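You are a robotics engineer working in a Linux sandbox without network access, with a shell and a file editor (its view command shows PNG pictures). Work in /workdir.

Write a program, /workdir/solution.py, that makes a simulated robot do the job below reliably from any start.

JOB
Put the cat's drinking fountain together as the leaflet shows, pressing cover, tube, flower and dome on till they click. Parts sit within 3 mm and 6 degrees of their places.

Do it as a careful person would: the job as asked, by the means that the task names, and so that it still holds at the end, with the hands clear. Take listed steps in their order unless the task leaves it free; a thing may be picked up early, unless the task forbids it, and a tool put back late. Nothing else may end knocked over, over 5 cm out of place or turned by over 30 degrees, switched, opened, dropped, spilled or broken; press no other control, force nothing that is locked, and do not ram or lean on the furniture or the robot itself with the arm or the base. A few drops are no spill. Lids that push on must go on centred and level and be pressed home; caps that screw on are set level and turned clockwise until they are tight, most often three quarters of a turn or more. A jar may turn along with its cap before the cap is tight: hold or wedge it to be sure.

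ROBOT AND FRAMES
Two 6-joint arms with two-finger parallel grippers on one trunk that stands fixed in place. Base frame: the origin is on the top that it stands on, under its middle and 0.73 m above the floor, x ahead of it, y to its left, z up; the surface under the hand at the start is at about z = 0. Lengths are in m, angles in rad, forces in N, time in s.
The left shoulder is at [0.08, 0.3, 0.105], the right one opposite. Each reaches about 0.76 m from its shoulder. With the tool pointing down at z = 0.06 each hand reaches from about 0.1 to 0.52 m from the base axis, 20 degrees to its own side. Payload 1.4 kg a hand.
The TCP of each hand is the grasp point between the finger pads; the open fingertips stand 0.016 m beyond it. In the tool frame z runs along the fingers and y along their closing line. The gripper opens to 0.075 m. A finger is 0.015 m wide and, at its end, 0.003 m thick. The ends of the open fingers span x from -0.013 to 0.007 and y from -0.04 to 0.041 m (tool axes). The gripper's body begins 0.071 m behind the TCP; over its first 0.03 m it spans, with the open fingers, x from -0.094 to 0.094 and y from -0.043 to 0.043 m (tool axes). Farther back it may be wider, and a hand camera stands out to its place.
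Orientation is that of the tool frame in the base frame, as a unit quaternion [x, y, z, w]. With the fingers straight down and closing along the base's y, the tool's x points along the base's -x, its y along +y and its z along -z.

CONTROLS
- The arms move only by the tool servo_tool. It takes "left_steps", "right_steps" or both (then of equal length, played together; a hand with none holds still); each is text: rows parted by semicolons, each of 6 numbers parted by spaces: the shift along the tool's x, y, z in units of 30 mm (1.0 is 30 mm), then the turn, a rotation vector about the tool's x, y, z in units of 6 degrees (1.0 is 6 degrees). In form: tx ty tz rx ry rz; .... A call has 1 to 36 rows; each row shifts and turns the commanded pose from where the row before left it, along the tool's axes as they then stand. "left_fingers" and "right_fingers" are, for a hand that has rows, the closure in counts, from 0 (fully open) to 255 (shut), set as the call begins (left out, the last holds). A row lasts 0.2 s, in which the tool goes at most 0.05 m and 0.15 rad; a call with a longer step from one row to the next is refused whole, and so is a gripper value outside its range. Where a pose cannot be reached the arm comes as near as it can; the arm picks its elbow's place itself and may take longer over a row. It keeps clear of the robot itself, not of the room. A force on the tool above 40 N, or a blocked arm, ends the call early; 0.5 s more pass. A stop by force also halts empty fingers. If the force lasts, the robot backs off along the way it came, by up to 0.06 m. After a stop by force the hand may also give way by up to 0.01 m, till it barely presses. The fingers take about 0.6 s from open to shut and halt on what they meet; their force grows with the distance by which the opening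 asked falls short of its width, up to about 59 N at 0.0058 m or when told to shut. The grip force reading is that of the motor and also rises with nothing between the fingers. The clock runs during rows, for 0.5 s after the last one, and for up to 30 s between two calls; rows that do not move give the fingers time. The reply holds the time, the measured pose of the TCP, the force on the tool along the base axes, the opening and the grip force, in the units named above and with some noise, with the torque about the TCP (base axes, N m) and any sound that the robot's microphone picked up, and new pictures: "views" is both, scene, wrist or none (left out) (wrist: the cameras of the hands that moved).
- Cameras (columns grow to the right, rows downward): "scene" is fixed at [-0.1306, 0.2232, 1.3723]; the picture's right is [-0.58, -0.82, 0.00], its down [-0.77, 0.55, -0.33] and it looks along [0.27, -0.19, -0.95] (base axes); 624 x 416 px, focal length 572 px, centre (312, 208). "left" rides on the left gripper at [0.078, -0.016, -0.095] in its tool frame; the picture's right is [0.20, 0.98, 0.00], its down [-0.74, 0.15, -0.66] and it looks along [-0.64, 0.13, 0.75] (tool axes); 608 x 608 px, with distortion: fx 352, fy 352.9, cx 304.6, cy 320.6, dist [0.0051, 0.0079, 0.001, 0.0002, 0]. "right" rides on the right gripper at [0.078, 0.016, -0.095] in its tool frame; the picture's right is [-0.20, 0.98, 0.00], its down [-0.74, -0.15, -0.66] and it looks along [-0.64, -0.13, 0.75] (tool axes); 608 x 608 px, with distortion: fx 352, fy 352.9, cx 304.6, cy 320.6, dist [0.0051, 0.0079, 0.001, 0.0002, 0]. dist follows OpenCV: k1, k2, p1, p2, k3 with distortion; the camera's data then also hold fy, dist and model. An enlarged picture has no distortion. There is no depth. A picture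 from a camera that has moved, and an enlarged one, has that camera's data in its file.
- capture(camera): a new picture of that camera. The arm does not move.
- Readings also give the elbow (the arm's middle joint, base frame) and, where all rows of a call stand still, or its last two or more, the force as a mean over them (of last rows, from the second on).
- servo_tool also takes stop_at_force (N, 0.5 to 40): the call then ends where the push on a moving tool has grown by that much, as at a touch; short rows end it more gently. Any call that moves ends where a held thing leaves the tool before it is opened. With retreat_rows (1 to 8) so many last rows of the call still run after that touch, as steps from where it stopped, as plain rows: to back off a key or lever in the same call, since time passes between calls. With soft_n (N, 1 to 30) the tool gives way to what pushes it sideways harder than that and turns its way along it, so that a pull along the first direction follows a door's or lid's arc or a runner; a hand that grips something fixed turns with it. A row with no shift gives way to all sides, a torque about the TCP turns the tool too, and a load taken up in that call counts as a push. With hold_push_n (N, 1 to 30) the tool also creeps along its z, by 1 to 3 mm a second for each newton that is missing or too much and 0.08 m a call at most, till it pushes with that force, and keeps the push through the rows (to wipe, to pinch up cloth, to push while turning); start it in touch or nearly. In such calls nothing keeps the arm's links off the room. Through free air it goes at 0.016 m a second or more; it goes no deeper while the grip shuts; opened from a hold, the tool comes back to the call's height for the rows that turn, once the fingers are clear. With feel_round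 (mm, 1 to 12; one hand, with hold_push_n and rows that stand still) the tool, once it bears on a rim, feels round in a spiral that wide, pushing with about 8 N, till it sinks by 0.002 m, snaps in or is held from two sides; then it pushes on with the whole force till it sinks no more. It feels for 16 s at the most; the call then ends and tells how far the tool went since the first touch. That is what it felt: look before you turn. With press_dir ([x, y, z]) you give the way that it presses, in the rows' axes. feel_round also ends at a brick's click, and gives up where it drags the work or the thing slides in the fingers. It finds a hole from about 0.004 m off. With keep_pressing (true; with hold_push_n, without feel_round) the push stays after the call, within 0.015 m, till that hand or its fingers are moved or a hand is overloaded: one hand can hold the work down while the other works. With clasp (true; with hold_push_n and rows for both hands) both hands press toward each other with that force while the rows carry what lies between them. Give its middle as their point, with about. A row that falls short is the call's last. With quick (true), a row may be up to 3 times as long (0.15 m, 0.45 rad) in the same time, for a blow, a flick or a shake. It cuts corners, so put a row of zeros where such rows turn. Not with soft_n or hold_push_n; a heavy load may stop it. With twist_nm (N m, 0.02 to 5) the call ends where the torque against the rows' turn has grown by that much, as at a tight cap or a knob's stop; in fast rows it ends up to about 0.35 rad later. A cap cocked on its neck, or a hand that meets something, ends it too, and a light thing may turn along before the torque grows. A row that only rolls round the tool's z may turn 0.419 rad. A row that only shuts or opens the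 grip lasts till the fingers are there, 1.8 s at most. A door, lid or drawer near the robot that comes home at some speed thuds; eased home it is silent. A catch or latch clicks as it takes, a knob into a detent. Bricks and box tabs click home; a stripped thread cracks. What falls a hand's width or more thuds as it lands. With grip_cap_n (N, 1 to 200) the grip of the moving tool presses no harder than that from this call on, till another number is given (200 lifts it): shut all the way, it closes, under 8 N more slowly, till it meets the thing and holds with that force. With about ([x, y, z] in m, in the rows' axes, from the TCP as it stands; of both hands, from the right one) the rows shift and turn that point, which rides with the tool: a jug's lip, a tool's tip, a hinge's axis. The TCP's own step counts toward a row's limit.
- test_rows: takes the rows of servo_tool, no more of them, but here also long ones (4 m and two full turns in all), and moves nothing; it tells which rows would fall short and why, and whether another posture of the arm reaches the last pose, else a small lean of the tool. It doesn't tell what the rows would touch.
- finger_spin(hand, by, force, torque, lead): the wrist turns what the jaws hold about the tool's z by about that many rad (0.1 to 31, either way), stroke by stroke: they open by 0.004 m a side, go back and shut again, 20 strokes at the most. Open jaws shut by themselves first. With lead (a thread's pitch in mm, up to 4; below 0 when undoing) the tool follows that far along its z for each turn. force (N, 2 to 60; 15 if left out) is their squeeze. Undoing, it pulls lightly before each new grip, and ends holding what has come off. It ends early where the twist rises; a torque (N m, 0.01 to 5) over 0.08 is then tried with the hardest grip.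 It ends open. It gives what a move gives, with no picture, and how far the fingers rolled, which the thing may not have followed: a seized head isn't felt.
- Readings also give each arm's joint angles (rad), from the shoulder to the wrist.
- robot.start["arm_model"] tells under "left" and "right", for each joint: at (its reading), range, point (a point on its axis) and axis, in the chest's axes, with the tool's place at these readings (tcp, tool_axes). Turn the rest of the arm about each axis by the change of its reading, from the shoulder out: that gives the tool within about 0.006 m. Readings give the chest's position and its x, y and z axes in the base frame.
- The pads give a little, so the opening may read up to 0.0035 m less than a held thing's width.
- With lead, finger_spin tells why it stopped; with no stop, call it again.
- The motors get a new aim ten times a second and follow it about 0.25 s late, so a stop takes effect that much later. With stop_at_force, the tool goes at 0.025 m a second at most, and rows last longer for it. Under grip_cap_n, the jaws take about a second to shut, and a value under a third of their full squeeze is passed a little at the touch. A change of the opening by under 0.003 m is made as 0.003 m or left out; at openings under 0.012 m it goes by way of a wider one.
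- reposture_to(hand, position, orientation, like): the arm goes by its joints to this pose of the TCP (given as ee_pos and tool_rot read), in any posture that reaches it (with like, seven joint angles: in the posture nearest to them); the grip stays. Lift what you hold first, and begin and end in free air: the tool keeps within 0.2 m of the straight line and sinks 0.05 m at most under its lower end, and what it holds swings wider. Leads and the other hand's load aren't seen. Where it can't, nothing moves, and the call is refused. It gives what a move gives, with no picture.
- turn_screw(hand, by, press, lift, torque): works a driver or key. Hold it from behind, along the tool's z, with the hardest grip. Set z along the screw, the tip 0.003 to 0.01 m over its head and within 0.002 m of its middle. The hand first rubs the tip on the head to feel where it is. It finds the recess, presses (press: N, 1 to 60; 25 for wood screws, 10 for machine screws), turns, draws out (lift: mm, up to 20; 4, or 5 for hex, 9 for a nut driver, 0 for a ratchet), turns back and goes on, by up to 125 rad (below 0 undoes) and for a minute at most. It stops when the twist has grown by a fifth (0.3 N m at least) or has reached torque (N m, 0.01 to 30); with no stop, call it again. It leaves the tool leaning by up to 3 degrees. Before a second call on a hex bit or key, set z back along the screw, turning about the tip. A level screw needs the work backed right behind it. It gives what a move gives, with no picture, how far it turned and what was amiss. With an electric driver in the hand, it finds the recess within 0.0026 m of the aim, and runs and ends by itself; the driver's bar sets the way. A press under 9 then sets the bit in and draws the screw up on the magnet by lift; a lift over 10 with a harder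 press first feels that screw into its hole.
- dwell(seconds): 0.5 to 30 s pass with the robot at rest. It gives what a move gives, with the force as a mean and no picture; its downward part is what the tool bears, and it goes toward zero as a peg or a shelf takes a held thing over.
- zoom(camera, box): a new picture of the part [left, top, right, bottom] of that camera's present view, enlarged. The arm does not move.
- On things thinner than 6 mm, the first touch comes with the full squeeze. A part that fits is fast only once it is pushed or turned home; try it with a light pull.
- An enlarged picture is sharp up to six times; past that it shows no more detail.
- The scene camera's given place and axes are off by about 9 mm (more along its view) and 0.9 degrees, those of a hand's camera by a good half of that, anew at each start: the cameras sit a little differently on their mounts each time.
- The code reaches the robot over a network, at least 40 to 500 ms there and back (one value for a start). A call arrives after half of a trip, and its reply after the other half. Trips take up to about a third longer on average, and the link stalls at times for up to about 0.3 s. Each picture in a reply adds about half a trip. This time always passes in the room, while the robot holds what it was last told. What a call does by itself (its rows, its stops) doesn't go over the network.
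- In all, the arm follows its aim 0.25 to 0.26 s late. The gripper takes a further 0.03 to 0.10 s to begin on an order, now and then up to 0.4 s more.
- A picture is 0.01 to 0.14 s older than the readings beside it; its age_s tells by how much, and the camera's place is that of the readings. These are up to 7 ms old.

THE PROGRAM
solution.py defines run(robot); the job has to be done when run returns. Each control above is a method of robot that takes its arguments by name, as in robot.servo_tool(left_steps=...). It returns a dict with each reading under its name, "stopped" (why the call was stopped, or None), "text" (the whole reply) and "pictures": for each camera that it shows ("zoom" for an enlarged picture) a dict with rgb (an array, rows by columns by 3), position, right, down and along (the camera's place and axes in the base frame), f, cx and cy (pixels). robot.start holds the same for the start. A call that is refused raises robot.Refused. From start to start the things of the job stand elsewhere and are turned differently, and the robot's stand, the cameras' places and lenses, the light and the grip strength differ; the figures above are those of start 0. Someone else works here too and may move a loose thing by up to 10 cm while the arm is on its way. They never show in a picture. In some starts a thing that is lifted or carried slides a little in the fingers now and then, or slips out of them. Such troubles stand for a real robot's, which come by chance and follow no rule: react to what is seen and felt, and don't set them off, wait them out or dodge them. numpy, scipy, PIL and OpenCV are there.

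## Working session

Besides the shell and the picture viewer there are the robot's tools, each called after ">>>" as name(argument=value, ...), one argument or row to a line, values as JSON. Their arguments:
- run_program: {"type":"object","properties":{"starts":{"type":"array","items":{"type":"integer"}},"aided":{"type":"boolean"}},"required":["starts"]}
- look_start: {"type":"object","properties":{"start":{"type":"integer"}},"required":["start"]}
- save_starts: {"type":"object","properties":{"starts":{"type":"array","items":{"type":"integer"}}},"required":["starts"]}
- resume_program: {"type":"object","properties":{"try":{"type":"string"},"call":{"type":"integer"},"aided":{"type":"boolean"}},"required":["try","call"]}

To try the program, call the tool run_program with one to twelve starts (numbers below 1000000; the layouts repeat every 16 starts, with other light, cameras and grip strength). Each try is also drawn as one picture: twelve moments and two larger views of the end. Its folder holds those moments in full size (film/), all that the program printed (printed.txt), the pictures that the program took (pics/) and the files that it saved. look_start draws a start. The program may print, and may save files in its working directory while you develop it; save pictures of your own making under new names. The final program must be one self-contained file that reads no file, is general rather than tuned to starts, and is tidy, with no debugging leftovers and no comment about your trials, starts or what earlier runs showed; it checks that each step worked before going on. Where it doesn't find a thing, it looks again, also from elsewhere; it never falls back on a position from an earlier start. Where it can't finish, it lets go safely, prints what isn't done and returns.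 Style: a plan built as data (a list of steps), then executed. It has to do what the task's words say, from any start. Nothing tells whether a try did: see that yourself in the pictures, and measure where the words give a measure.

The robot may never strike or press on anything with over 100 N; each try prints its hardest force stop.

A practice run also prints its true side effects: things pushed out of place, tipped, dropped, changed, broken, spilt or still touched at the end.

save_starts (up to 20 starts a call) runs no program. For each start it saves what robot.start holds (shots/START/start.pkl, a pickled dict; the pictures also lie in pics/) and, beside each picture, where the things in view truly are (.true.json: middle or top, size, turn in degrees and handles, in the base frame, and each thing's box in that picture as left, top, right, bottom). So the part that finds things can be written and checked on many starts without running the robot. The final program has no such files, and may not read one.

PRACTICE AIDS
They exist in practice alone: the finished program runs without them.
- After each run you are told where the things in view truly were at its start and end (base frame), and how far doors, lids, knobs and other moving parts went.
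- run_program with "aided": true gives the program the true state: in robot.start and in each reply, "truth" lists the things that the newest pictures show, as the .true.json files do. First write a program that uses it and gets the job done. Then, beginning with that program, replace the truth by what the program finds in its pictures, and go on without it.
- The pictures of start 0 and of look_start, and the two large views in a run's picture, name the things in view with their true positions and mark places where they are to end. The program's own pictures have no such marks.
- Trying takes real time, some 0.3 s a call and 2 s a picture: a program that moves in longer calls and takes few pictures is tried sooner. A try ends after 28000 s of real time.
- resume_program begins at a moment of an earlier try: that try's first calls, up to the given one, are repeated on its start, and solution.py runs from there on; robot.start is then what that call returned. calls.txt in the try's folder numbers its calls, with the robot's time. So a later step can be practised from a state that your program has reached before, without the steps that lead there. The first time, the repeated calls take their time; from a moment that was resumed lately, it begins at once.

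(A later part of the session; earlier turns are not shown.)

```bash
cd /workdir && cat src/70_build.py
```

```text
# ---------------------------------------------------------------- putting parts in place

@dataclass(frozen=True)
class Step:
    """One step of the leaflet. Heights are in mm."""
    part: str
    seat: str               # the thing that the part is lined up with
    height: float           # of the part above its seat, when it is home
    hover: float            # the height above home at which it is lined up
    mouth: float            # the height above home at which it first meets a close fit
    hold: Hold              # how the part is held to put it in place
    spares: tuple = ()      # how it is picked up if it does not stand upright
    click: bool = False     # whether it has to be pressed home
    drop: float = 0         # how far above home it is let go
    guide: str = ""         # what it is lined up with instead, if it hides the seat altogether
    wide: bool = False      # whether it hides both from the camera of the hand that holds it
    elevation: float = 45   # from which the other hand's camera watches (degrees)
    trial: tuple = ()       # the steps of a dry fit that shows which end of the part is its top
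    stays: bool = True      # whether the part is meant to stay there


class Builder(Handler):
    """Lines parts up over their seats, and sets or presses them down."""

    def homes(self, step):
        """The poses in which a step's part is in its place."""
        seat = self.room[step.seat]
        place = carry(seat.pose, Z * step.height * MM)
        if step.part.endswith("filter"):
            sides = [frame(place, seat.pose[:3, :3] @ turn(spin * Z)) @ frame((FILTER_OFFSET + 0.8) * MM * X)
                     for spin in (0, np.pi)]
            taken = [thing.pose for thing in self.room.standing() if thing.kind == "filter" and thing.fitted]
            return [side for side in sides if all(side[:3, 0] @ other[:3, 0] < 0 for other in taken)]
        spins = (80, 90, 100, 260, 270, 280) if step.part == "dish" else range(0, 360, 10)
        return [frame(place, turn(spin * DEG * Z)) for spin in spins]

    def placing(self, arm, step, grip, space):
        """The best home pose for a part so held (None if out of reach), and the hand's room there."""
        homes = self.homes(step)
        tools = np.array([shifted(home, Z * step.drop * MM) @ inverse(grip) for home in homes])
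        postures, eases = within_reach(arm, tools, Z * (step.hover - step.drop + 4) * MM)
        merits = eases - 0.3 * np.abs(postures[:, 5])
        options = [(-np.inf, None, -np.inf, 0)]
        for k in [k for k in np.argsort(-merits)[:8] if eases[k]]:
            clear = space.for_hand(tools[k], step.hold.opening(6)).min()
            options.append((merits[k] + min(clear / (3 * MM), 1), homes[k], clear, eases[k]))
        return max(options, key=lambda option: option[0])[1:]

    def judge(self, step):
        """A test of whether a part in some grip of some arm can be put in place."""
        part, verdicts = self.room[step.part], {}
        spaces = {arm: Space(self.room, arm, [part], alone=True) for arm in self.arms}

        def suits(arm, grip, planned=True):
            grip = part.right_way_up(grip)
            key = arm, tuple((grip if part.shape.fold in (1, 2) else grip[:, 2:]).round(3).flat)
            if key not in verdicts and angle(grip[:3, 2], -Z) < 35 * DEG:
                verdicts[key] = self.placing(arm, step, grip, spaces[arm])[1:]
            clear, at_ease = verdicts.get(key, (-1, 0))
            return clear > 0.5 * MM and at_ease > 0.35 if planned else clear > -2 * MM
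        return suits

    def final_grasp(self, step, pose, suits):
        """The best grasp, if there is one, in which a part at that pose can go straight to its place."""
        grasps = self.grasps(self.room[step.part], pose, step.hold)
        return next((grasp for grasp in grasps if suits(grasp.arm, grasp.grip)), None)

    def first_grasp(self, step, suits):
        """The best grasp of a part where it lies, even if the grip has to be changed afterwards."""
        part = self.room[step.part]
        final = self.final_grasp(step, part.pose, suits)
        if final and final.merit > 1:
            return final
        options = [(final.merit + 0.7, final)] if final else []
        for hold in step.hold, *step.spares:
            handicap = 0.6 if step.spares and hold is step.hold else 0
            options += [(grasp.merit - handicap, grasp) for grasp in self.grasps(part, part.pose, hold)[:1]]
        if not options:
            raise Mishap(f"the {step.part} cannot be reached")
        return max(options, key=lambda option: option[0])[1]

    def pick_up(self, step, suits):
        """Picks a part up with the best grasp that the arms have a way to."""
        for _ in range(25):
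            with suppress(NoWay):
                return self.take(self.room[step.part], self.first_grasp(step, suits))
        raise Mishap(f"there is no way to the {step.part}")

    def change_grip(self, arm, step, suits):
        """Stands the load down where it can be taken better, or passes it to the other hand."""
        def upright_in(_, grip):
            return angle(grip[:3, 2], -Z) < 35 * DEG

        if angle(arm.grip[:3, 2], -Z) < 55 * DEG:
            for pose, posture in islice(self.free_spots(arm), 60):
                final = self.final_grasp(step, pose, suits)
                if final and final.merit > 1.3:
                    with suppress(NoWay):
                        return self.stand_down(arm, pose, posture)
        wishes = [(step.hold, suits), (step.hold, upright_in)]
        wishes += [(hold, lambda *_: True) for hold in (*step.spares, step.hold)]
        if not any(self.hand_over(arm, *wish) for wish in wishes):
            raise Mishap(f"there is no way to get a better grip on the {step.part}")

    def fetch(self, step):
        """Gets a step's part into a hand, in a grip that lets it be put in place; gives the arm."""
        part, suits = self.room[step.part], self.judge(step)
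        for _ in range(8):
            arm = self.holder()
            if arm is None:
                self.seek(part)
                self.pick_up(step, suits)
            elif arm.held is not part:
                self.put_away(arm)
            elif arm.hold == step.hold and suits(arm, arm.grip, planned=False):
                return arm
            else:
                self.change_grip(arm, step, suits)
        raise Mishap(f"the {step.part} cannot be taken in a grip that suits")

    def glance(self, arm, step, guide, thing, pose):
        """Where a picture shows a thing near a pose, counted from where it shows the guide."""
        seat = self.room[step.seat]
        points = np.vstack([surround(thing.shape, pose, 5 * MM), surround(guide.shape, guide.pose, 5 * MM)])
        if seat is self.room.basin:
            points = points[np.linalg.norm(points - pose[:3, 3], axis=1) < 0.045]
        view, others = arm.look(points), self.room.solids(guide, thing)
        view.blockers = [body for body in view.blockers if body[0] is not thing.shape]
        doubt = doubt_of(2.5 * MM, 0.5 * DEG, spin_doubt(guide.shape) / 8, guide.pose[:3, :3],
                         Z * guide.shape.height)
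        base = locate([view], guide.shape, guide.pose, doubt, others + [(thing.shape, pose)])
        doubt = doubt_of((1 if arm.held is thing else 2.5) * MM, 1.5 * DEG, spin_doubt(thing.shape) / 4,
                         pose[:3, :3])
        fit = locate([view], thing.shape, pose, doubt, others + [(guide.shape, base.pose)])
        mouth = carry(seat.pose, Z * (step.height + step.mouth) * MM)
        seen = carry(base.pose @ inverse(guide.pose), mouth)
        counted = frame(mouth, turn(between(base.pose, guide.pose)[5] * Z)) @ shifted(fit.pose, -seen)
        SHOT("compare", view, [(thing.shape, fit.pose), (guide.shape, base.pose)], others, round(fit.support, 2), fit.count, round(base.support, 2), base.count, mouth - seen, between(pose, counted))
        if min(fit.support, base.support) < 0.4 or min(fit.count, base.count) < 25:
            return None
        effect = np.c_[np.eye(3), np.cross(np.eye(3), mouth - guide.pose[:3, 3]).T]
        line = (pose[:3, 3] - view.eye) * (0.004 + 0.25 * MM / min(thing.shape.radius, guide.shape.radius))
        doubt = fit.doubt + doubt_of(0.15 * MM, 0.4 * DEG, 0.4 * DEG)
        doubt[:3, :3] += effect @ base.doubt @ effect.T + np.outer(line, line)
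        return Fit(counted, fit.support, fit.count, doubt)

    def glances(self, step, guide, thing):
        """Fits of a standing thing to the guide: first from where the cameras are, then
        from new sides."""
        eyes, targets = [], [(thing.shape, thing.pose)]
        arms = sorted(self.arms, key=lambda arm: np.linalg.norm(arm.tool[:3, 3] - thing.middle))
        for arm, move in (arms[0], False), (arms[1], False), (arms[0], True), (arms[0], True):
            if move:
                self.vantage(arm, targets, 50, eyes, 0.17 + thing.shape.radius)
            camera = arm.camera(arm.tool)
            if camera.share_seen(*targets[0], []) > 0.3 and np.linalg.norm(camera.eye - thing.middle) < 0.32:
                eyes.append(camera.eye)
                yield from filter(None, [self.glance(arm, step, guide, thing, thing.pose)])

    def refer(self, step):
        """Measures how a seat stands to the step's guide, before the part comes to hide it."""
        seat = self.room[step.seat]
        fits = list(islice(self.glances(step, self.room[step.guide], seat), 2))
        top = Z * seat.shape.height
        pose, _ = fuse(seat.pose, doubt_of([0.8 * MM, 0.8 * MM, 0.4 * MM], 0.4 * DEG, pivot=top), fits)
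        NOTE("refer", len(fits), between(seat.pose, pose))
        seat.pose = shifted(seat.pose, (carry(pose, top) - carry(seat.pose, top)) * [1, 1, 0])

    def install(self, arm, step):
        """Takes the held part to its place, sets or presses it down and lets go."""
        if step.trial and not arm.held.top_known:
            raise Mishap(f"it is no longer known which end of the {step.part} is its top")
        home = self.placing(arm, step, arm.grip, Space(self.room, arm, alone=True))[0]
        if home is None:
            raise NoWay(f"the {step.part} cannot be brought to its place")
        fitting = Fitting(self, arm, step, home)
        fitting.arrive()
        try:
            fitting.enter()
            fitting.put_down()
        except Mishap:
            if not (step.click and arm.clicked and arm.held):
                fitting.withdraw()
                raise
        arm.held.fitted = step.stays
        self.release(arm, fitting.home)

    def check(self, step):
        """Makes sure that a part that has been let go sits in its place."""
        part, fits = self.room[step.part], []
        pose = part.pose
        for fit in self.glances(step, self.room[step.seat], part):
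            fits.append(fit)
            pose, _ = fuse(part.pose, doubt_of(5 * MM, 5 * DEG, 5 * DEG), fits)
            miss = between(part.pose, pose)
            NOTE("check", miss)
            if np.linalg.norm(miss[:3] * [1, 1, 0.8]) < 3 * MM and np.linalg.norm(miss[3:5]) < 4.5 * DEG:
                part.pose = nudged(part.pose, miss * np.eye(6)[5])
                return
        part.pose, part.fitted = pose, False
        raise Mishap(f"the {step.part} does not sit in its place")

    def in_place(self, step):
        """Whether a step's part is known to be about where the step puts it."""
        part = self.room[step.part]
        middle = carry(self.homes(step)[0], Z * part.shape.height / 2)
        return part.pose is not None and np.linalg.norm(part.middle - middle) < 7 * MM

    def gauge(self, step):
        """How far above home (mm) a part lies on a slim seat, as seen from all sides."""
        part, seat = self.room[step.part], self.room[step.seat]
        targets, others = [(thing.shape, thing.pose) for thing in (part, seat)], self.room.solids(part, seat)
        eyes, heights = [], []
        for arm in self.arms * 5:
            with suppress(NoWay):
                self.vantage(arm, targets, 30, eyes)
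                view = arm.look(np.vstack([surround(*target, 5 * MM) for target in targets]))
                eyes.append(view.eye)
                top = locate([view], part.shape, part.pose, doubt_of(2 * MM, 1.5 * DEG, 2 * DEG), others)
                under = frame(top.pose[:3, 3] - Z * step.height * MM)
                doubt = doubt_of([0.2 * MM, 0.2 * MM, 2 * MM], 0.3 * DEG, pivot=Z * seat.shape.height)
                foot = locate([view], seat.shape, under, doubt, [*others, (part.shape, top.pose)])
                SHOT("gauge", view, [(part.shape, top.pose), (seat.shape, foot.pose)], others, top.support, top.count, foot.support, foot.count, float((under - foot.pose)[2, 3] / MM), "elev", float(np.arcsin(unit(view.eye - foot.pose[:3, 3])[2]) / DEG), between(part.pose, top.pose))
                if min(top.support, foot.support) > 0.45 and foot.count > 60:
                    heights.append((under - foot.pose)[2, 3] / MM)
            if len(heights) in (4, 6, 8) and abs(np.median(heights) - CATCH_HEIGHT) > 0.3:
                break
        if len(heights) < 2 or abs(np.median(heights) - CATCH_HEIGHT) > 2.3:
            self.seek(part)
            raise Mishap(f"the {step.part} does not lie on the {step.seat}")
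        return np.median(heights)

    def find_top(self, stand, probe):
        """Finds out which end of a part has the catch for another, as its ends look alike. The
        part is stood up and the other laid on it loosely; a catch holds that a little higher."""
        part = self.room[stand.part]
        if not self.in_place(stand):
            self.install(self.fetch(stand), stand)
        if not self.in_place(probe):
            self.seek(part)
            if not self.in_place(stand):
                raise Mishap(f"the {stand.part} does not stand on the {stand.seat}")
            part.pose = frame([*part.middle[:2], BOARD_TOP])
            self.install(self.fetch(probe), probe)
        caught = self.gauge(probe) > CATCH_HEIGHT
        self.pick_up(probe, self.judge(probe))
        self.put_away(self.holder())
        part.pose, part.top_known = part.pose @ part.shape.flips[0 if caught else 1], True

    def attempt(self, step, number):
        """One try at a step. After a mishap the fountain may have moved, or the grip be a bad one."""
        part, holder = self.room[step.part], self.holder()
        if holder:
            holder.measure_grip()
            if number % 3 == 0:
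                self.put_away(holder)
        if number:
            with suppress(Mishap):
                self.follow_fountain(self.room[step.guide or step.seat])
        if not part.fitted:
            if step.trial and not part.top_known:
                self.find_top(*step.trial)
            if step.guide and not self.holder():
                self.refer(step)
            self.install(self.fetch(step), step)
        if not step.click:
            self.check(step)

    def build(self, step):
        """Does one step, trying again after a mishap; tells whether it was done."""
        for arm in self.arms:
            arm.failures = []
        for number in range(ATTEMPTS):
            try:
                self.attempt(step, number)
                return True
            except Mishap as mishap:
                print(f"{step.part}: {mishap}")
        return False

    def finish(self):
        """Stands down whatever is still held, and takes both hands clear."""
        for _ in range(3):
            with suppress(Mishap):
                if self.holder():
                    self.put_away(self.holder())
        for arm in self.arms * 2:
            with suppress(Mishap):
                self.park(arm)


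class Fitting:
    """Brings a held part exactly over its home, and down into it. Heights count from home, in mm."""

    def __init__(self, builder, arm, step, home):
        self.builder, self.arm, self.step, self.home = builder, arm, step, home
        self.part, self.guide = arm.held, builder.room[step.guide or step.seat]
        self.grip = arm.grip        # takes up the arm's own error as well, as the seat shows it
        self.doubt = doubt_of(3 * MM, 0.7 * DEG, 1 * DEG)
        arm.clicked = False

    @property
    def pose(self):
        return self.arm.tool @ self.grip

    @property
    def height(self):
        return (self.pose - self.home)[2, 3] / MM

    def tool_at(self, height):
        return shifted(self.home, Z * height * MM) @ inverse(self.grip)

    def arrive(self):
        """Takes the part above its place, and the other hand's camera to where it sees both."""
        arm, step = self.arm, self.step
        over = arm.true.solve(self.tool_at(step.hover + 3))[0][0]
        self.builder.travel(arm, over, [self.tool_at(step.drop)])
        arm.measure_grip()
        self.grip = arm.grip
        arm.settle(self.tool_at(step.hover), 2 * MM)
        seen = self.watch([arm.other.told.points[0] if step.wide else arm.eye])
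        if step.wide or not seen:
            seen |= self.watch([arm.other.eye])
        if not seen:
            raise Mishap(f"the {step.part} and its seat cannot be seen")

    def watch(self, eyes):
        """Measures with the other hand's camera, from where that hand is not in the way down."""
        arm, targets = self.arm, [(self.part.shape, self.pose), (self.guide.shape, self.guide.pose)]
        down = arm.true.solve(self.tool_at(self.step.drop - 10), arm.posture)[0][0]
        for _ in range(4):
            self.builder.vantage(arm.other, targets, self.step.elevation, eyes, 0.22)
            if arm.obstacle([*(arm.posture + 1.5 * SHAKE[:2, None]), arm.posture, down]) is None:
                break
            arm.other.failures.append(arm.other.posture)
        return self.measure()

    def measure(self):
        """Looks how the part stands to its seat; tells whether that could be seen."""
        arm, step = self.arm, self.step
        fits = [self.builder.glance(viewer, step, self.guide, self.part, arm.tool @ arm.grip)
                for viewer in ([arm.other] if step.wide else [arm.other, arm])]
        if not all(fits):
            self.mind_slide()
        fits = list(filter(None, fits))
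        pose, doubt = fuse(self.pose, self.doubt, fits)
        NOTE("measure", between(self.pose, pose), "to home", between(self.home, pose))
        self.grip, self.doubt = inverse(arm.tool) @ pose, doubt + doubt_of(0.5 * MM, 0.2 * DEG, 0.2 * DEG)
        if self.part.shape.fold != 1:
            self.home = frame(self.home[:3, 3], levelled(pose)[:3, :3])
        return bool(fits)

    def mind_slide(self):
        """Looks whether the part has slid in the fingers, and allows for that."""
        arm, before = self.arm, self.arm.grip
        arm.measure_grip()
        slide = between(before, arm.grip)
        if np.linalg.norm(slide[:3]) > 2.5 * MM or angle(before[:3, 2], arm.grip[:3, 2]) > 3.5 * DEG:
            self.grip = self.grip @ inverse(before) @ arm.grip
            self.doubt = self.doubt + doubt_of(2 * MM, 1 * DEG, 1 * DEG)
        else:
            arm.grip = before

    def hover(self, aside):
        """Holds the part where the shoulder alone would swing it to the mouth, or a little aside."""
        arm, step = self.arm, self.step

        def goal():
            posture = arm.true.solve(shifted(self.tool_at(step.mouth), aside), arm.posture)[0][0]
            return arm.true.pose(posture - arm.tip_down((step.hover - step.mouth) * MM))

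        for tries in range(7):
            arm.settle(goal(), 0.75 * MM, self.grip)
            self.measure()
            miss = arm.miss(goal(), self.grip)
            NOTE("miss", miss)
            if max(np.hypot(*miss[:2]) / MM, np.linalg.norm(miss[3:]) / (1.6 * DEG)) < 0.75 + 0.1 * tries:
                return
        raise Mishap(f"the {step.part} cannot be lined up")

    def enter(self):
        """Lowers the part into the mouth of its seat, and on down. Only the shoulder moves at the
        mouth, as the other joints would slip sideways. If the part lands on the rim it is lined
        up anew, as seen from another side."""
        arm, step = self.arm, self.step
        for tries, aside in enumerate(FEELERS):
            self.hover(aside)
            swing_down = arm.tip_down(max(self.height - step.mouth + 3, 1) * MM)
            arm.urge(arm.command + swing_down + 0.022 * np.sign(swing_down))
            NOTE("entered", between(self.home, self.pose), arm.force.tolist())
            if not step.hold.squeeze:
                self.mind_slide()
            self.measure()
            level = angle(self.pose[:3, 2], self.home[:3, 2]) < 4.5 * DEG
            if arm.clicked or level and self.height < max(step.mouth - 2.2, 2) and self.sink():
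                return
            self.withdraw()
            if tries % 3 == 1:
                self.doubt = self.doubt + doubt_of(1.5 * MM, 0.5 * DEG)
                with suppress(NoWay):
                    self.watch([arm.other.eye])
        raise Mishap(f"the {step.part} does not go onto its seat")

    def sink(self):
        """Lowers the part by stages to where it is let go or pressed; tells whether it followed."""
        stages = self.step.drop + np.array([max(self.height - self.step.drop - 12, 0), 0])
        for height in stages:
            if self.height > height + 3:
                self.arm.glide(self.tool_at(height))
                NOTE("sunk", height, self.height)
            if self.height > height + 7:
                return False
        return True

    def put_down(self):
        """Sets the part firmly on its seat, and presses ever harder if it has to click."""
        arm, step, point = self.arm, self.step, self.home[:3, 3]
        if step.click:
            with suppress(NoWay):
                self.builder.park(arm.other)
            arm.set_fingers(0, FIRM)
            for force in PUSHES:
                if not arm.clicked:
                    arm.bear(self.tool_at(0), point, force)
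                    NOTE("push", force, arm.clicked, between(self.home, self.pose), arm.force.tolist())
            if not arm.clicked:
                raise Mishap(f"the {step.part} does not click")
        if not step.drop:
            arm.bear(self.tool_at(0), point, 4)
        NOTE("set", between(self.home, self.pose), arm.force.tolist())

    def withdraw(self):
        """Lifts the hand straight off the fountain."""
        self.arm.rise(max(self.step.hover + 3 - self.height, 0) * MM)


def SHOT(*a):
    pass


ATTEMPTS = 7
FIRM = 50                           # N of squeeze on a part that is pressed home
PUSHES = range(8, 44, 5)            # N
FEELERS = [np.zeros(3)] * 3 + [np.r_[polar(1.3 * MM, k * 144 * DEG), 0] for k in range(5)]
CATCH_HEIGHT = 0.9                  # mm above home; on its catch the flower lies higher, else lower

FILTER_TAB = Hold(4, 13, 15, 25, (90, 270), 8)
TUBE = Hold(16, 40, 14), (Hold(16, 16, 90), Hold(16, 16, 270), Hold(16, 13, 166))
FLOWER = Hold(24, 18.5, 18), (Hold(24, 3.5, 180),)
DRY_FIT = (Step("tube", "peg", 0, 20, 14, *TUBE, stays=False),
           Step("flower", "tube", 50, 14, 8, *FLOWER, stays=False))

PLAN = [
    Step("pump", "basin", 8.5, 12, 6, Hold(42, 15, 9)),
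    Step("impeller", "pump", 11.4, 23, 14.6, Hold(17.5, 20.5, 12, 15, tuple(range(0, 360, 60))),
         (Hold(10.3, 5.5, 180, 15),), drop=6),
    Step("cover", "pump", 26, 14, 3, Hold(33, 8, 12), (Hold(10, 20, 0),), click=True),
    Step("foam ring", "cover", -20.4, 48, 21, Hold(58, 10, 11, 0), drop=15),
    Step("tube", "cover", 14, 15, 10, *TUBE, click=True, trial=DRY_FIT),
    Step("dish", "tube", 1.5, 62, 56.5, Hold(38, 18, 18), wide=True, elevation=20),
    Step("first filter", "dish", 3.5, 27, 10.5, FILTER_TAB),
    Step("second filter", "dish", 3.5, 27, 10.5, FILTER_TAB),
    Step("plate", "tube", 20.8, 43, 30.2, Hold(34, 17.5, 18), guide="basin", wide=True, elevation=35),
    Step("flower", "tube", 50, 14, 8, *FLOWER, click=True, guide="plate"),
    Step("dome", "flower", 18, 14, 8, Hold(32, 7, 18), click=True),
]


def run(robot):
    builder, todo = Builder(robot), list(PLAN)
    try:
        builder.survey()
        while todo and builder.build(todo[0]):
            todo.pop(0)
    except Mishap as mishap:
        print(mishap)
    builder.finish()
    print("Not done: " + ", ".join(step.part for step in todo) if todo else "The fountain is put together.")
```

```bash
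cd /workdir && cat src/55_scout.py src/60_handle.py
```

```text
# ---------------------------------------------------------------- looking round

# Tool poses as (heading toward the other arm, radius, height, outward pitch, roll).
LOOKOUTS = [(-4, .36, .135, 4, 0), (40, .42, .18, 20, 0), (48, .31, .165, 6, 0), (60, .27, .16, 0, 80),
            (-10, .31, .18, 10, 110), (-20, .19, .16, 0, -45), (10, .23, .16, 0, -80),
            (40, .19, .16, 0, -80), (90, .23, .18, 10, -80), (60, .27, .18, 10, -80),
            (20, .42, .18, 20, -110)]
PARKED = (-5, .26, .16, 0, 0)


class Scout:
    """Moves the two arms through free air and looks at things."""

    def __init__(self, robot):
        self.room = Room()
        self.arms = left, right = Arm(robot, "left", self.room), Arm(robot, "right", self.room)
        left.other, right.other = right, left
        self.detours = cycle([(0, 0, 0, 0, 0), (10, -.02, .01, 4, 12), (-8, .02, .01, 4, -12)])

    def travel(self, arm, goal, onward=(), make_way=True):
        """Takes the arm to a posture, round whatever is in the way, provided that it could go on
        from there to the onward tool poses. The other arm may make way."""
        space, route = Space(self.room, arm), None
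        postures = [arm.true.solve(tool, goal)[0][0] for tool in onward]
        if make_way and not arm.other.held and not self.parked(arm.other):
            if min(map(space.from_other_arm, [arm.true.pose(goal), *onward])) > 0.04:
                with suppress(NoWay):
                    route = space.route(goal, postures, 1)
            if route is None:
                with suppress(NoWay):
                    self.park(arm.other)
                space = Space(self.room, arm)
        if route is None:
            route = space.route(goal, postures, 6)
        legs = [(*sweep(start, end, 0.028), end, end) for start, end in zip(route, route[1:])]
        arm.follow(np.vstack(legs)[:-1])

    def parked(self, arm):
        return np.abs(arm.posture - arm.posture_at(*PARKED)).max() < 0.1

    def park(self, arm):
        if not self.parked(arm):
            self.travel(arm, arm.posture_at(*PARKED), make_way=False)

    def tour(self):
        """Pictures of the whole table from the hands that are free, from other places each time."""
        views, lookouts = [], np.add(LOOKOUTS, next(self.detours))
        for arm in self.arms:
            for lookout in (*lookouts, PARKED) * (not arm.held):
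                with suppress(NoWay):
                    self.travel(arm, arm.posture_at(*lookout))
                    views.append(arm.look())
        return views

    def recalibrate(self, views, sightings):
        calibrate(self.arms, [sighting for sighting in sightings if len(sighting[2]) > 1])
        for view in views:
            view.arm.place_view(view)

    def survey(self):
        """Finds all things, and from their pictures the errors of the arms."""
        for arm in self.arms:
            arm.measure_mount()
        views = []
        for _ in range(3):
            views += self.tour()
            if self.understand(views):
                return
        raise Mishap("the basin or the board is nowhere to be seen")

    def understand(self, views):
        """Makes out the things in the pictures; tells whether basin and board are among them."""
        room, basin, best = self.room, self.room.basin, (None, 0, [])
        basin.pose = None
        top = TopView(views, BOARD_TOP + basin.shape.height)
        for _, (guess,) in top.candidates("basin", top.covered(room.clouds(), True), 3):
            basin.pose = shifted(guess, Z * BOARD_TOP)
            sighting = room.sightings(basin, views, doubt_of([14 * MM, 14 * MM, 8 * MM], 2.5 * DEG))
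            best = max(best, sighting, key=lambda option: len(option[2]))
            if len(best[2]) > 5:
                break
        self.recalibrate(views, [best])
        if not (room.find(basin, TopView(views, BOARD_TOP + basin.shape.height), views)
                and room.find(room.board, TopView(views, BOARD_TOP), views)):
            return False
        top = TopView(views, 0.025)
        for thing in room.things.values():
            if thing.shape.radius > 0.05 and thing is not basin:
                room.find(thing, top, views)
        level = [thing for thing in (room.board, *room.standing()) if angle(thing.pose[:3, 2], Z) < 2 * DEG]
        self.recalibrate(views, [room.sightings(thing, views, doubt_of(4 * MM, 0.8 * DEG, spin_doubt(thing.shape) / 8))
                                 for thing in level])
        for thing in room.board, *room.standing():
            thing.pose = room.examine(thing, thing.pose, views, 3 * MM, 0.5 * DEG).pose
        for thing, height in (room.board, 0), (basin, BOARD_TOP):
            thing.pose = levelled(thing.pose, height)
        room.find_studs(views)
        top = TopView(views, 0.025)
        for thing in room.things.values():
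            if thing.pose is None:
                room.find(thing, top, views)
        return True

    def vantage(self, arm, targets, elevation=55, apart=(), distance=0.19):
        """Takes the arm's camera where it has a good view of the targets (shape, pose): from
        about that elevation, and across the lines of sight from the eyes in apart."""
        middle = np.mean([carry(pose, Z * shape.height / 2) for shape, pose in targets], 0)
        cameras = arm.true.pose(arm.lookouts) @ arm.mount
        outward = cameras[:, :3, 3] - middle
        lines = unit(outward)
        merits = -(((np.linalg.norm(outward, axis=1) - distance) / 0.08) ** 2
                   + (np.arccos(-np.sum(lines * cameras[:, :3, 2], 1)) / (24 * DEG)) ** 4
                   + ((np.arcsin(lines[:, 2]) / DEG - elevation) / 16) ** 2
                   + sum(4 * (lines @ unit(eye - middle)) ** 2 for eye in apart)
                   + 1.5 * span(arm.posture, arm.lookouts))
        merits -= 4 * arm.bad_luck(arm.lookouts)
        space, options = Space(self.room, arm), []
        solids = [(shape, pose) for shape, pose in (*self.room.solids(), *targets)
                  if np.linalg.norm(pose[:3, 3] - middle) < 0.15]
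        for k in np.argsort(-merits)[:500]:
            if space.for_posture(arm.lookouts[k]).min() > 0.02:
                tool = arm.true.pose(arm.lookouts[k])
                seen = min(arm.camera(tool).share_seen(*target, solids) for target in targets)
                options.append((merits[k] + 6 * seen + 4 * min(space.from_other_arm(tool) / 0.06, 1), k))
            if len(options) == 40:
                break
        for _, k in sorted(options, reverse=True)[:4]:
            try:
                return self.travel(arm, arm.lookouts[k])
            except NoWay:
                continue
        raise NoWay(f"the {arm.name} camera finds no place to look from")

    def nearest_arm(self, place):
        free = [arm for arm in self.arms if not arm.held]
        return min(free, key=lambda arm: np.linalg.norm(arm.told.points[0] - place))

    def inspect(self, thing):
        """Measures a thing from close by, from two sides; tells how well the pictures bear it out."""
        room, shape, arm, views = self.room, thing.shape, self.nearest_arm(thing.middle), []
        if not arm.other.held and np.linalg.norm(arm.other.tool[:3, 3] - thing.middle) < 0.13:
            with suppress(NoWay):
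                self.park(arm.other)
        for _ in range(2):
            self.vantage(arm, [(shape, thing.pose)], 50, [view.eye for view in views], 0.17 + shape.radius)
            views.append(arm.look(surround(shape, thing.pose, 12 * MM)))
        guesses = [thing.pose, levelled(thing.pose)][:1 + (4 * DEG < angle(thing.pose[:3, 2], Z) < 40 * DEG)]
        fits = [room.examine(thing, guess, views, 3 * MM, min(6 * DEG, 2 * MM / shape.radius))
                for guess in guesses]
        fit = max(filter(None, fits), key=lambda fit: fit.support, default=None)
        if fit is None or fit.support < 0.5:
            NOTE("doubtful", thing, fit, [])
            guesses = [shifted(pose, thing.middle * [1, 1, 0]) for pose in footprints(thing.kind)[1]]
            other = room.best_way(thing, guesses, views)
            if other and (fit is None or other.support > fit.support + 0.04):
                fit = other
        NOTE("inspect", thing, fit, views[-1:])
        if fit is None or fit.support < 0.42 or fit.count < 35:
            thing.pose = None
            return 0
        thing.pose = fit.pose
        return fit.support

    def follow_fountain(self, guide):
        """Measures anew where the fountain stands: by the guide or, if that is not about where
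        it was, by the largest part in sight."""
        room, shift = self.room, np.zeros(3)
        built = {thing: thing.pose for thing in room.standing() if thing.fitted or thing is room.basin}
        try:
            if not self.inspect(guide):
                guide.pose, guide = built[guide], room["plate"] if room["plate"] in built else room.basin
                self.seek(guide)
            found = (guide.pose - built[guide])[:3, 3] * [1, 1, 0]
            NOTE("fountain", found)
            shift = found * (np.linalg.norm(found) > 2 * MM + 0.06 * guide.shape.radius)
        finally:
            for thing, pose in built.items():
                thing.pose = shifted(pose, shift)

    def look_about(self, place):
        """Pictures of the surroundings of a place, from three sides."""
        arm, views = self.nearest_arm(place), []
        for _ in range(3):
            with suppress(NoWay):
                self.vantage(arm, [(SHAPES["plate"], frame(place * [1, 1, 0]))], 70,
                             [view.eye for view in views[::2]], 0.3)
                views += [arm.look(), arm.look(surround(SHAPES["plate"], frame(place * [1, 1, 0]), 0.035))]
        return views

    def leads(self, thing):
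        """Poses at which a thing may be: where it was, near there, and anywhere on the table."""
        former = thing.pose
        if former is not None:
            thing.last_seen = thing.middle
            yield former
        for near in [True] * (thing.last_seen is not None) + [False]:
            views = self.look_about(thing.last_seen) if near else self.tour()
            fits = self.room.suspects(thing, TopView(views, 0.02), views)[:3]
            again = former is not None and self.room.examine(thing, former, views)
            if again and again.support > 0.5:
                fits.insert(0, again)
            for fit in fits:
                NOTE("suspect", thing, fit, [])
                yield fit.pose

    def seek(self, thing):
        """Makes sure of where a loose thing is, looking farther and farther afield if need be."""
        former, known, best = thing.pose, thing.top_known, (0, None)
        thing.top_known = False
        for lead in self.leads(thing):
            thing.pose = lead
            with suppress(NoWay):
                best = max(best, (self.inspect(thing), thing.pose), key=lambda option: option[0])
            if best[0] > LOOKS[thing.kind].support:
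                break
        thing.pose = best[1]
        if thing.pose is None:
            raise Mishap(f"the {thing.kind} is nowhere to be seen")
        for flip in thing.shape.flips * known:
            if np.linalg.norm((thing.pose @ flip - former)[:3, 3]) < 6 * MM:
                thing.pose, thing.top_known = thing.pose @ flip, True


def NOTE(*a):
    pass


# ---------------------------------------------------------------- picking up and handing over

BACK = frame(-0.04 * Z)                 # from a grasp to where the hand waits before it
PITCH_CHANGES = (0, 3, -3, 6, -6, 10, -10, 15, -15, 22, -22, *range(30, 340, 15))


@dataclass(frozen=True)
class Hold:
    """A way to take a thing: across a width (mm) at a height (mm), best with the tool tipped by
    the pitch (degrees) from straight down the thing's axis."""
    width: float
    height: float
    pitch: float
    squeeze: float = 25         # N; 0 for a soft thing
    spins: tuple = tuple(range(0, 360, 15))
    offset: float = 0           # mm from the thing's axis, along its x

    def opening(self, spare):
        return min((self.width + spare) * MM, FULL_GAP)


@lru_cache(None)
def grips(kind, hold, top_known):
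    """The poses in the tool's axes in which a thing can be so held, and the drawback of each."""
    shape, found, drawbacks = SHAPES[kind], [], []
    place, blocks = np.array([hold.offset, 0, hold.height]) * MM, hand_blocks(round(hold.width + 1))
    for change in PITCH_CHANGES:
        tipped = turn((180 - hold.pitch - change) * DEG * Y)
        for shallow in 0, 2:
            poses = [frame(PAD + shallow * MM * Z) @ inverse(frame(place, turn(spin * DEG * Z) @ tipped)) @ flip
                     for flip in shape.flips[:1 if top_known else 2] for spin in hold.spins]
            if distances(blocks, carry(poses[0], shape.skin), 0).min() > -0.5 * MM:
                found += poses
                drawbacks += [min(abs(change), 360 - change, 20) / 25 + 0.3 * shallow] * len(poses)
    return np.array(found), np.array(drawbacks)


def footing(arm):
    """The pose, in the tool's axes, of the spot on which the load would be stood. If the load
    is held very steeply it is let go a little tipped, so that the hand stays off the board."""
    axis, origin = arm.grip[:3, 2], arm.grip[:3, 3]
    righting = turn(unit(np.cross(axis, -Z)) * max(angle(axis, -Z) - 33 * DEG, 0))
    depth = np.min((carry(arm.grip, arm.held.shape.corners) - origin) @ righting @ axis)
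    return frame(origin + depth * righting @ axis, righting @ arm.grip[:3, :3])


@dataclass
class Grasp:
    arm: Arm
    hold: Hold
    grip: np.ndarray
    opening: float
    posture: np.ndarray         # in which the arm waits before the thing
    merit: float
    righting: np.ndarray = field(default_factory=frame)     # how the closing fingers will turn the thing


def ease(linkage, postures):
    """How far postures are from the joints' limits, from 0 (at one) to 1 (well away)."""
    room = np.minimum(postures - linkage.limits[:, 0], linkage.limits[:, 1] - postures)
    return np.clip(room / 0.25, 0, 1).min(-1)


def within_reach(arm, tools, *shifts):
    """For tool poses and each shift of them: the postures, and the least ease (0 if out of reach)."""
    if not len(tools):
        return np.zeros((0, 6)), np.zeros(0)
    postures, reached = arm.true.solve(tools)
    least = ease(arm.true, postures) * reached
    for shift in shifts:
        kept = np.flatnonzero(least)
        moved = tools[kept].copy()
        moved[:, :3, 3] += (np.zeros((len(tools), 3)) + shift)[kept]
        if len(kept):
            others, reached = arm.true.solve(moved, postures[kept])
            least[kept] = np.minimum(least[kept], ease(arm.true, others) * reached)
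    return postures, least


class Handler(Scout):
    """Takes things into the fingers, passes them on and stands them down."""

    def holder(self):
        return next((arm for arm in self.arms if arm.held), None)

    def grasps(self, thing, pose, hold):
        """The ways in which either arm can take a thing at that pose, the best first. A tab that
        is a little tipped may be taken as if it were not, since the fingers will right it."""
        found = list(self.square_grasps(thing, pose, hold))
        if hold.width < 5 and 4 * DEG < angle(pose[:3, 2], Z) < 20 * DEG:
            tab = frame([hold.offset * MM, 0, hold.height * MM])
            righted = shifted(levelled(pose @ tab), 1.5 * MM * Z) @ inverse(tab)
            found += [replace(grasp, merit=grasp.merit - 0.6, righting=inverse(pose) @ righted)
                      for grasp in self.square_grasps(thing, righted, hold)]
        return sorted(found, key=lambda grasp: -grasp.merit)

    def square_grasps(self, thing, pose, hold):
        options, drawbacks = grips(thing.kind, hold, thing.top_known)
        tools = pose @ np.linalg.inv(options)
        kept = tools[:, 2, 2] < -0.55
        tools, options, drawbacks = tools[kept], options[kept], drawbacks[kept]
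        for arm in self.arms:
            ahead = tools[:, :3, 3] - (tools @ BACK)[:, :3, 3]
            hovers, eases = within_reach(arm, tools @ BACK, ahead, ahead + 0.025 * Z)
            merits = eases - drawbacks - 0.3 * (1 + tools[:, 2, 2]) - arm.bad_luck(hovers)
            space = Space(self.room, arm, [thing], alone=True)
            for k in [k for k in np.argsort(-merits) if eases[k]][:250]:
                for spare in 16, 8:
                    gaps = space.for_hand(tools[k], hold.opening(spare))
                    if space.least(gaps) > 0.7 * MM:
                        merit = merits[k] + min(gaps.min() / (6 * MM), 1) - (gaps.min() < 0) + spare / 32
                        yield Grasp(arm, hold, options[k], hold.opening(spare), hovers[k], merit)
                    if gaps.min() > 5 * MM or space.least(gaps) < -8 * MM:
                        break

    def take(self, thing, grasp):
        """Closes the fingers on a thing, after a last look at it from close by."""
        arm, shape, giver = grasp.arm, thing.shape, grasp.arm.other
        handed = giver.held is thing
        pose = giver.tool @ giver.grip if handed else thing.pose
        arm.failures.append(grasp.posture)
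        arm.set_fingers(grasp.opening)
        tool = pose @ grasp.righting @ inverse(grasp.grip)
        self.travel(arm, grasp.posture, [tool @ frame(0.002 * Z), shifted(tool, 0.025 * Z * (not handed))])
        arm.settle(tool @ BACK, 3 * MM)
        view = arm.look(surround(shape, pose, 8 * MM))
        view.blockers = [body for body in view.blockers if body[0] is not shape]
        doubt = doubt_of(2.2 * MM, min(3 * DEG, 1 * MM / shape.radius), spin_doubt(shape) / 4,
                         pose[:3, :3], Z * shape.height / 2)
        fit = locate([view], shape, pose, doubt, self.room.solids(thing))
        NOTE("take", thing, fit, [view], between(pose, fit.pose))
        if fit.support < 0.4:
            raise Mishap(f"the {thing.kind} is no longer where it was")
        tool = fit.pose @ grasp.righting @ inverse(grasp.grip)
        arm.settle(tool @ frame(-0.016 * Z))
        arm.reach(tool)
        NOTE("reached", between(arm.tool, tool))
        if np.linalg.norm(between(arm.tool, tool)[:3]) < 4.5 * MM:
            arm.close_on(grasp.hold)
        NOTE("gap", arm.gap)
        if abs(arm.gap / MM - grasp.hold.width + 0.5) > 2.6:
            arm.set_fingers(grasp.opening)
            arm.glide(tool @ BACK)
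            raise Mishap(f"the fingers did not close on the {thing.kind}")
        arm.failures.pop()
        arm.take_hold(thing, grasp.hold, grasp.grip)
        if handed:
            giver.held = None
            giver.set_fingers(giver.hold.opening(14))
            with suppress(NoWay):
                giver.glide(giver.tool @ BACK)
        else:
            arm.rise(0.022)
        arm.measure_grip()

    def meetings(self, giver, hold, suits):
        """Postures in which the giver can offer its load, each with the other hand's grasp."""
        taker, thing, random = giver.other, giver.held, np.random.default_rng(0)
        blocks = {block for spare in (0, 6, 12) for block in hand_blocks(round(hold.opening(spare) / MM))}
        skin = np.vstack([hand_skin(round(giver.hold.opening(spare) / MM)) for spare in (0, 14)])
        options, drawbacks = grips(thing.kind, hold, thing.top_known)
        clear = np.array([distances(blocks, carry(grip @ inverse(giver.grip), skin), 5 * MM).min()
                          if suits(taker, grip) else 0 for grip in options])
        options, drawbacks = options[clear > 3 * MM], (drawbacks - clear / (5 * MM))[clear > 3 * MM]
        if not len(options):
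            return
        postures = random.uniform(*(giver.told.limits.T + [[0.15], [-0.15]]), (300000, 6))
        poses = giver.true.pose(postures) @ giver.grip
        kept = np.flatnonzero(np.all(np.abs(poses[:, :3, 3] - [0.27, 0, 0.21]) < [0.08, 0.1, 0.06], 1))
        offers, picks = random.choice(kept, 12000), random.integers(len(options), size=12000)
        tools = poses[offers] @ np.linalg.inv(options)[picks]
        kept = tools[:, :3, 2] @ unit(np.array([0.5, -taker.side, -0.8])) > 0.5
        postures, picks, tools = postures[offers[kept]], picks[kept], tools[kept]
        hovers, eases = within_reach(taker, tools @ BACK, (tools - tools @ BACK)[:, :3, 3])
        merits = (eases + ease(giver.true, postures) - drawbacks[picks] - taker.bad_luck(hovers)
                  - 0.5 * (tools[:, 2, 2] + giver.true.pose(postures)[:, 2, 2]))
        spaces = [Space(self.room, arm, alone=True) for arm in (giver, taker)]
        for k in [k for k in np.argsort(-merits) if eases[k]][:150]:
            apart = np.linalg.norm(giver.bones(postures[k])[:, None] - taker.bones(hovers[k]), axis=2).min()
            clear = min(*spaces[0].for_posture(postures[k]), *spaces[1].for_posture(hovers[k]))
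            if apart > 2 * ARM_RADIUS + 0.05 and clear > 0.02:
                yield postures[k], Grasp(taker, hold, options[picks[k]], hold.opening(12), hovers[k], merits[k])

    def hand_over(self, giver, hold, suits):
        """Passes the load to the other hand, in a grip that suits; tells whether there was a way."""
        for posture, grasp in islice(self.meetings(giver, hold, suits), 0, 40, 4):
            NOTE("meeting", posture.round(2).tolist(), grasp.posture.round(2).tolist(), grasp.merit)
            with suppress(NoWay):
                self.park(grasp.arm)
                self.travel(giver, posture)
                giver.measure_grip()
                self.take(giver.held, grasp)
                return True
        return False

    def free_spots(self, arm):
        """Poses in which the arm can stand its load upright on the board, the handiest first."""
        shape, space = arm.held.shape, Space(self.room, arm, alone=True)
        places = np.mgrid[0.18:0.48:0.02, -0.34:0.35:0.02, BOARD_TOP:1].reshape(3, -1).T
        places = places[np.argsort(np.linalg.norm(places - [0.3, 0.17 * arm.side, 0], axis=1))]
        places = places[space.tree.query(places + Z * 0.01)[0] > min(shape.radius, 0.04) + 0.015]
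        for place in places[:120]:
            poses = np.array([frame(place, turn(spin * DEG * Z)) for spin in range(0, 360, 20)])
            tools = poses @ inverse(footing(arm))
            postures, eases = within_reach(arm, frame(0.03 * Z) @ tools, -0.03 * Z)
            for k in np.argsort(0.2 * np.abs(postures[:, 5]) - eases)[:9]:
                corners = carry(poses[k], shape.corners)
                if (eases[k] > 0.3 and np.all(self.room.floor(corners) > 0)
                        and space.tree.query(corners)[0].min() > 0.015
                        and space.for_hand(tools[k], arm.hold.opening(10)).min() > 0.7 * MM
                        and space.for_posture(postures[k]).min() > 0.012):
                    yield poses[k], postures[k]
                    if shape.fold in (0, 6):
                        break

    def stand_down(self, arm, pose, posture):
        """Stands the load on a free spot."""
        self.travel(arm, posture, [pose @ inverse(footing(arm))])
        arm.measure_grip()
        tool = pose @ inverse(footing(arm))
        arm.settle(shifted(tool, 0.015 * Z), 2 * MM)
        arm.reach(shifted(tool, -0.5 * MM * Z))
        self.release(arm, pose)

    def release(self, arm, pose):
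        """Lets go of the load, which stands at that pose, and lifts the hand clear."""
        arm.let_go().pose = pose
        arm.set_fingers(arm.hold.opening(8))
        arm.rise(0.02)

    def put_away(self, arm):
        """Stands the load down wherever it can."""
        for spot in islice(self.free_spots(arm), 12):
            with suppress(NoWay):
                return self.stand_down(arm, *spot)
        raise Mishap(f"there is no place for the {arm.held.kind}")
```

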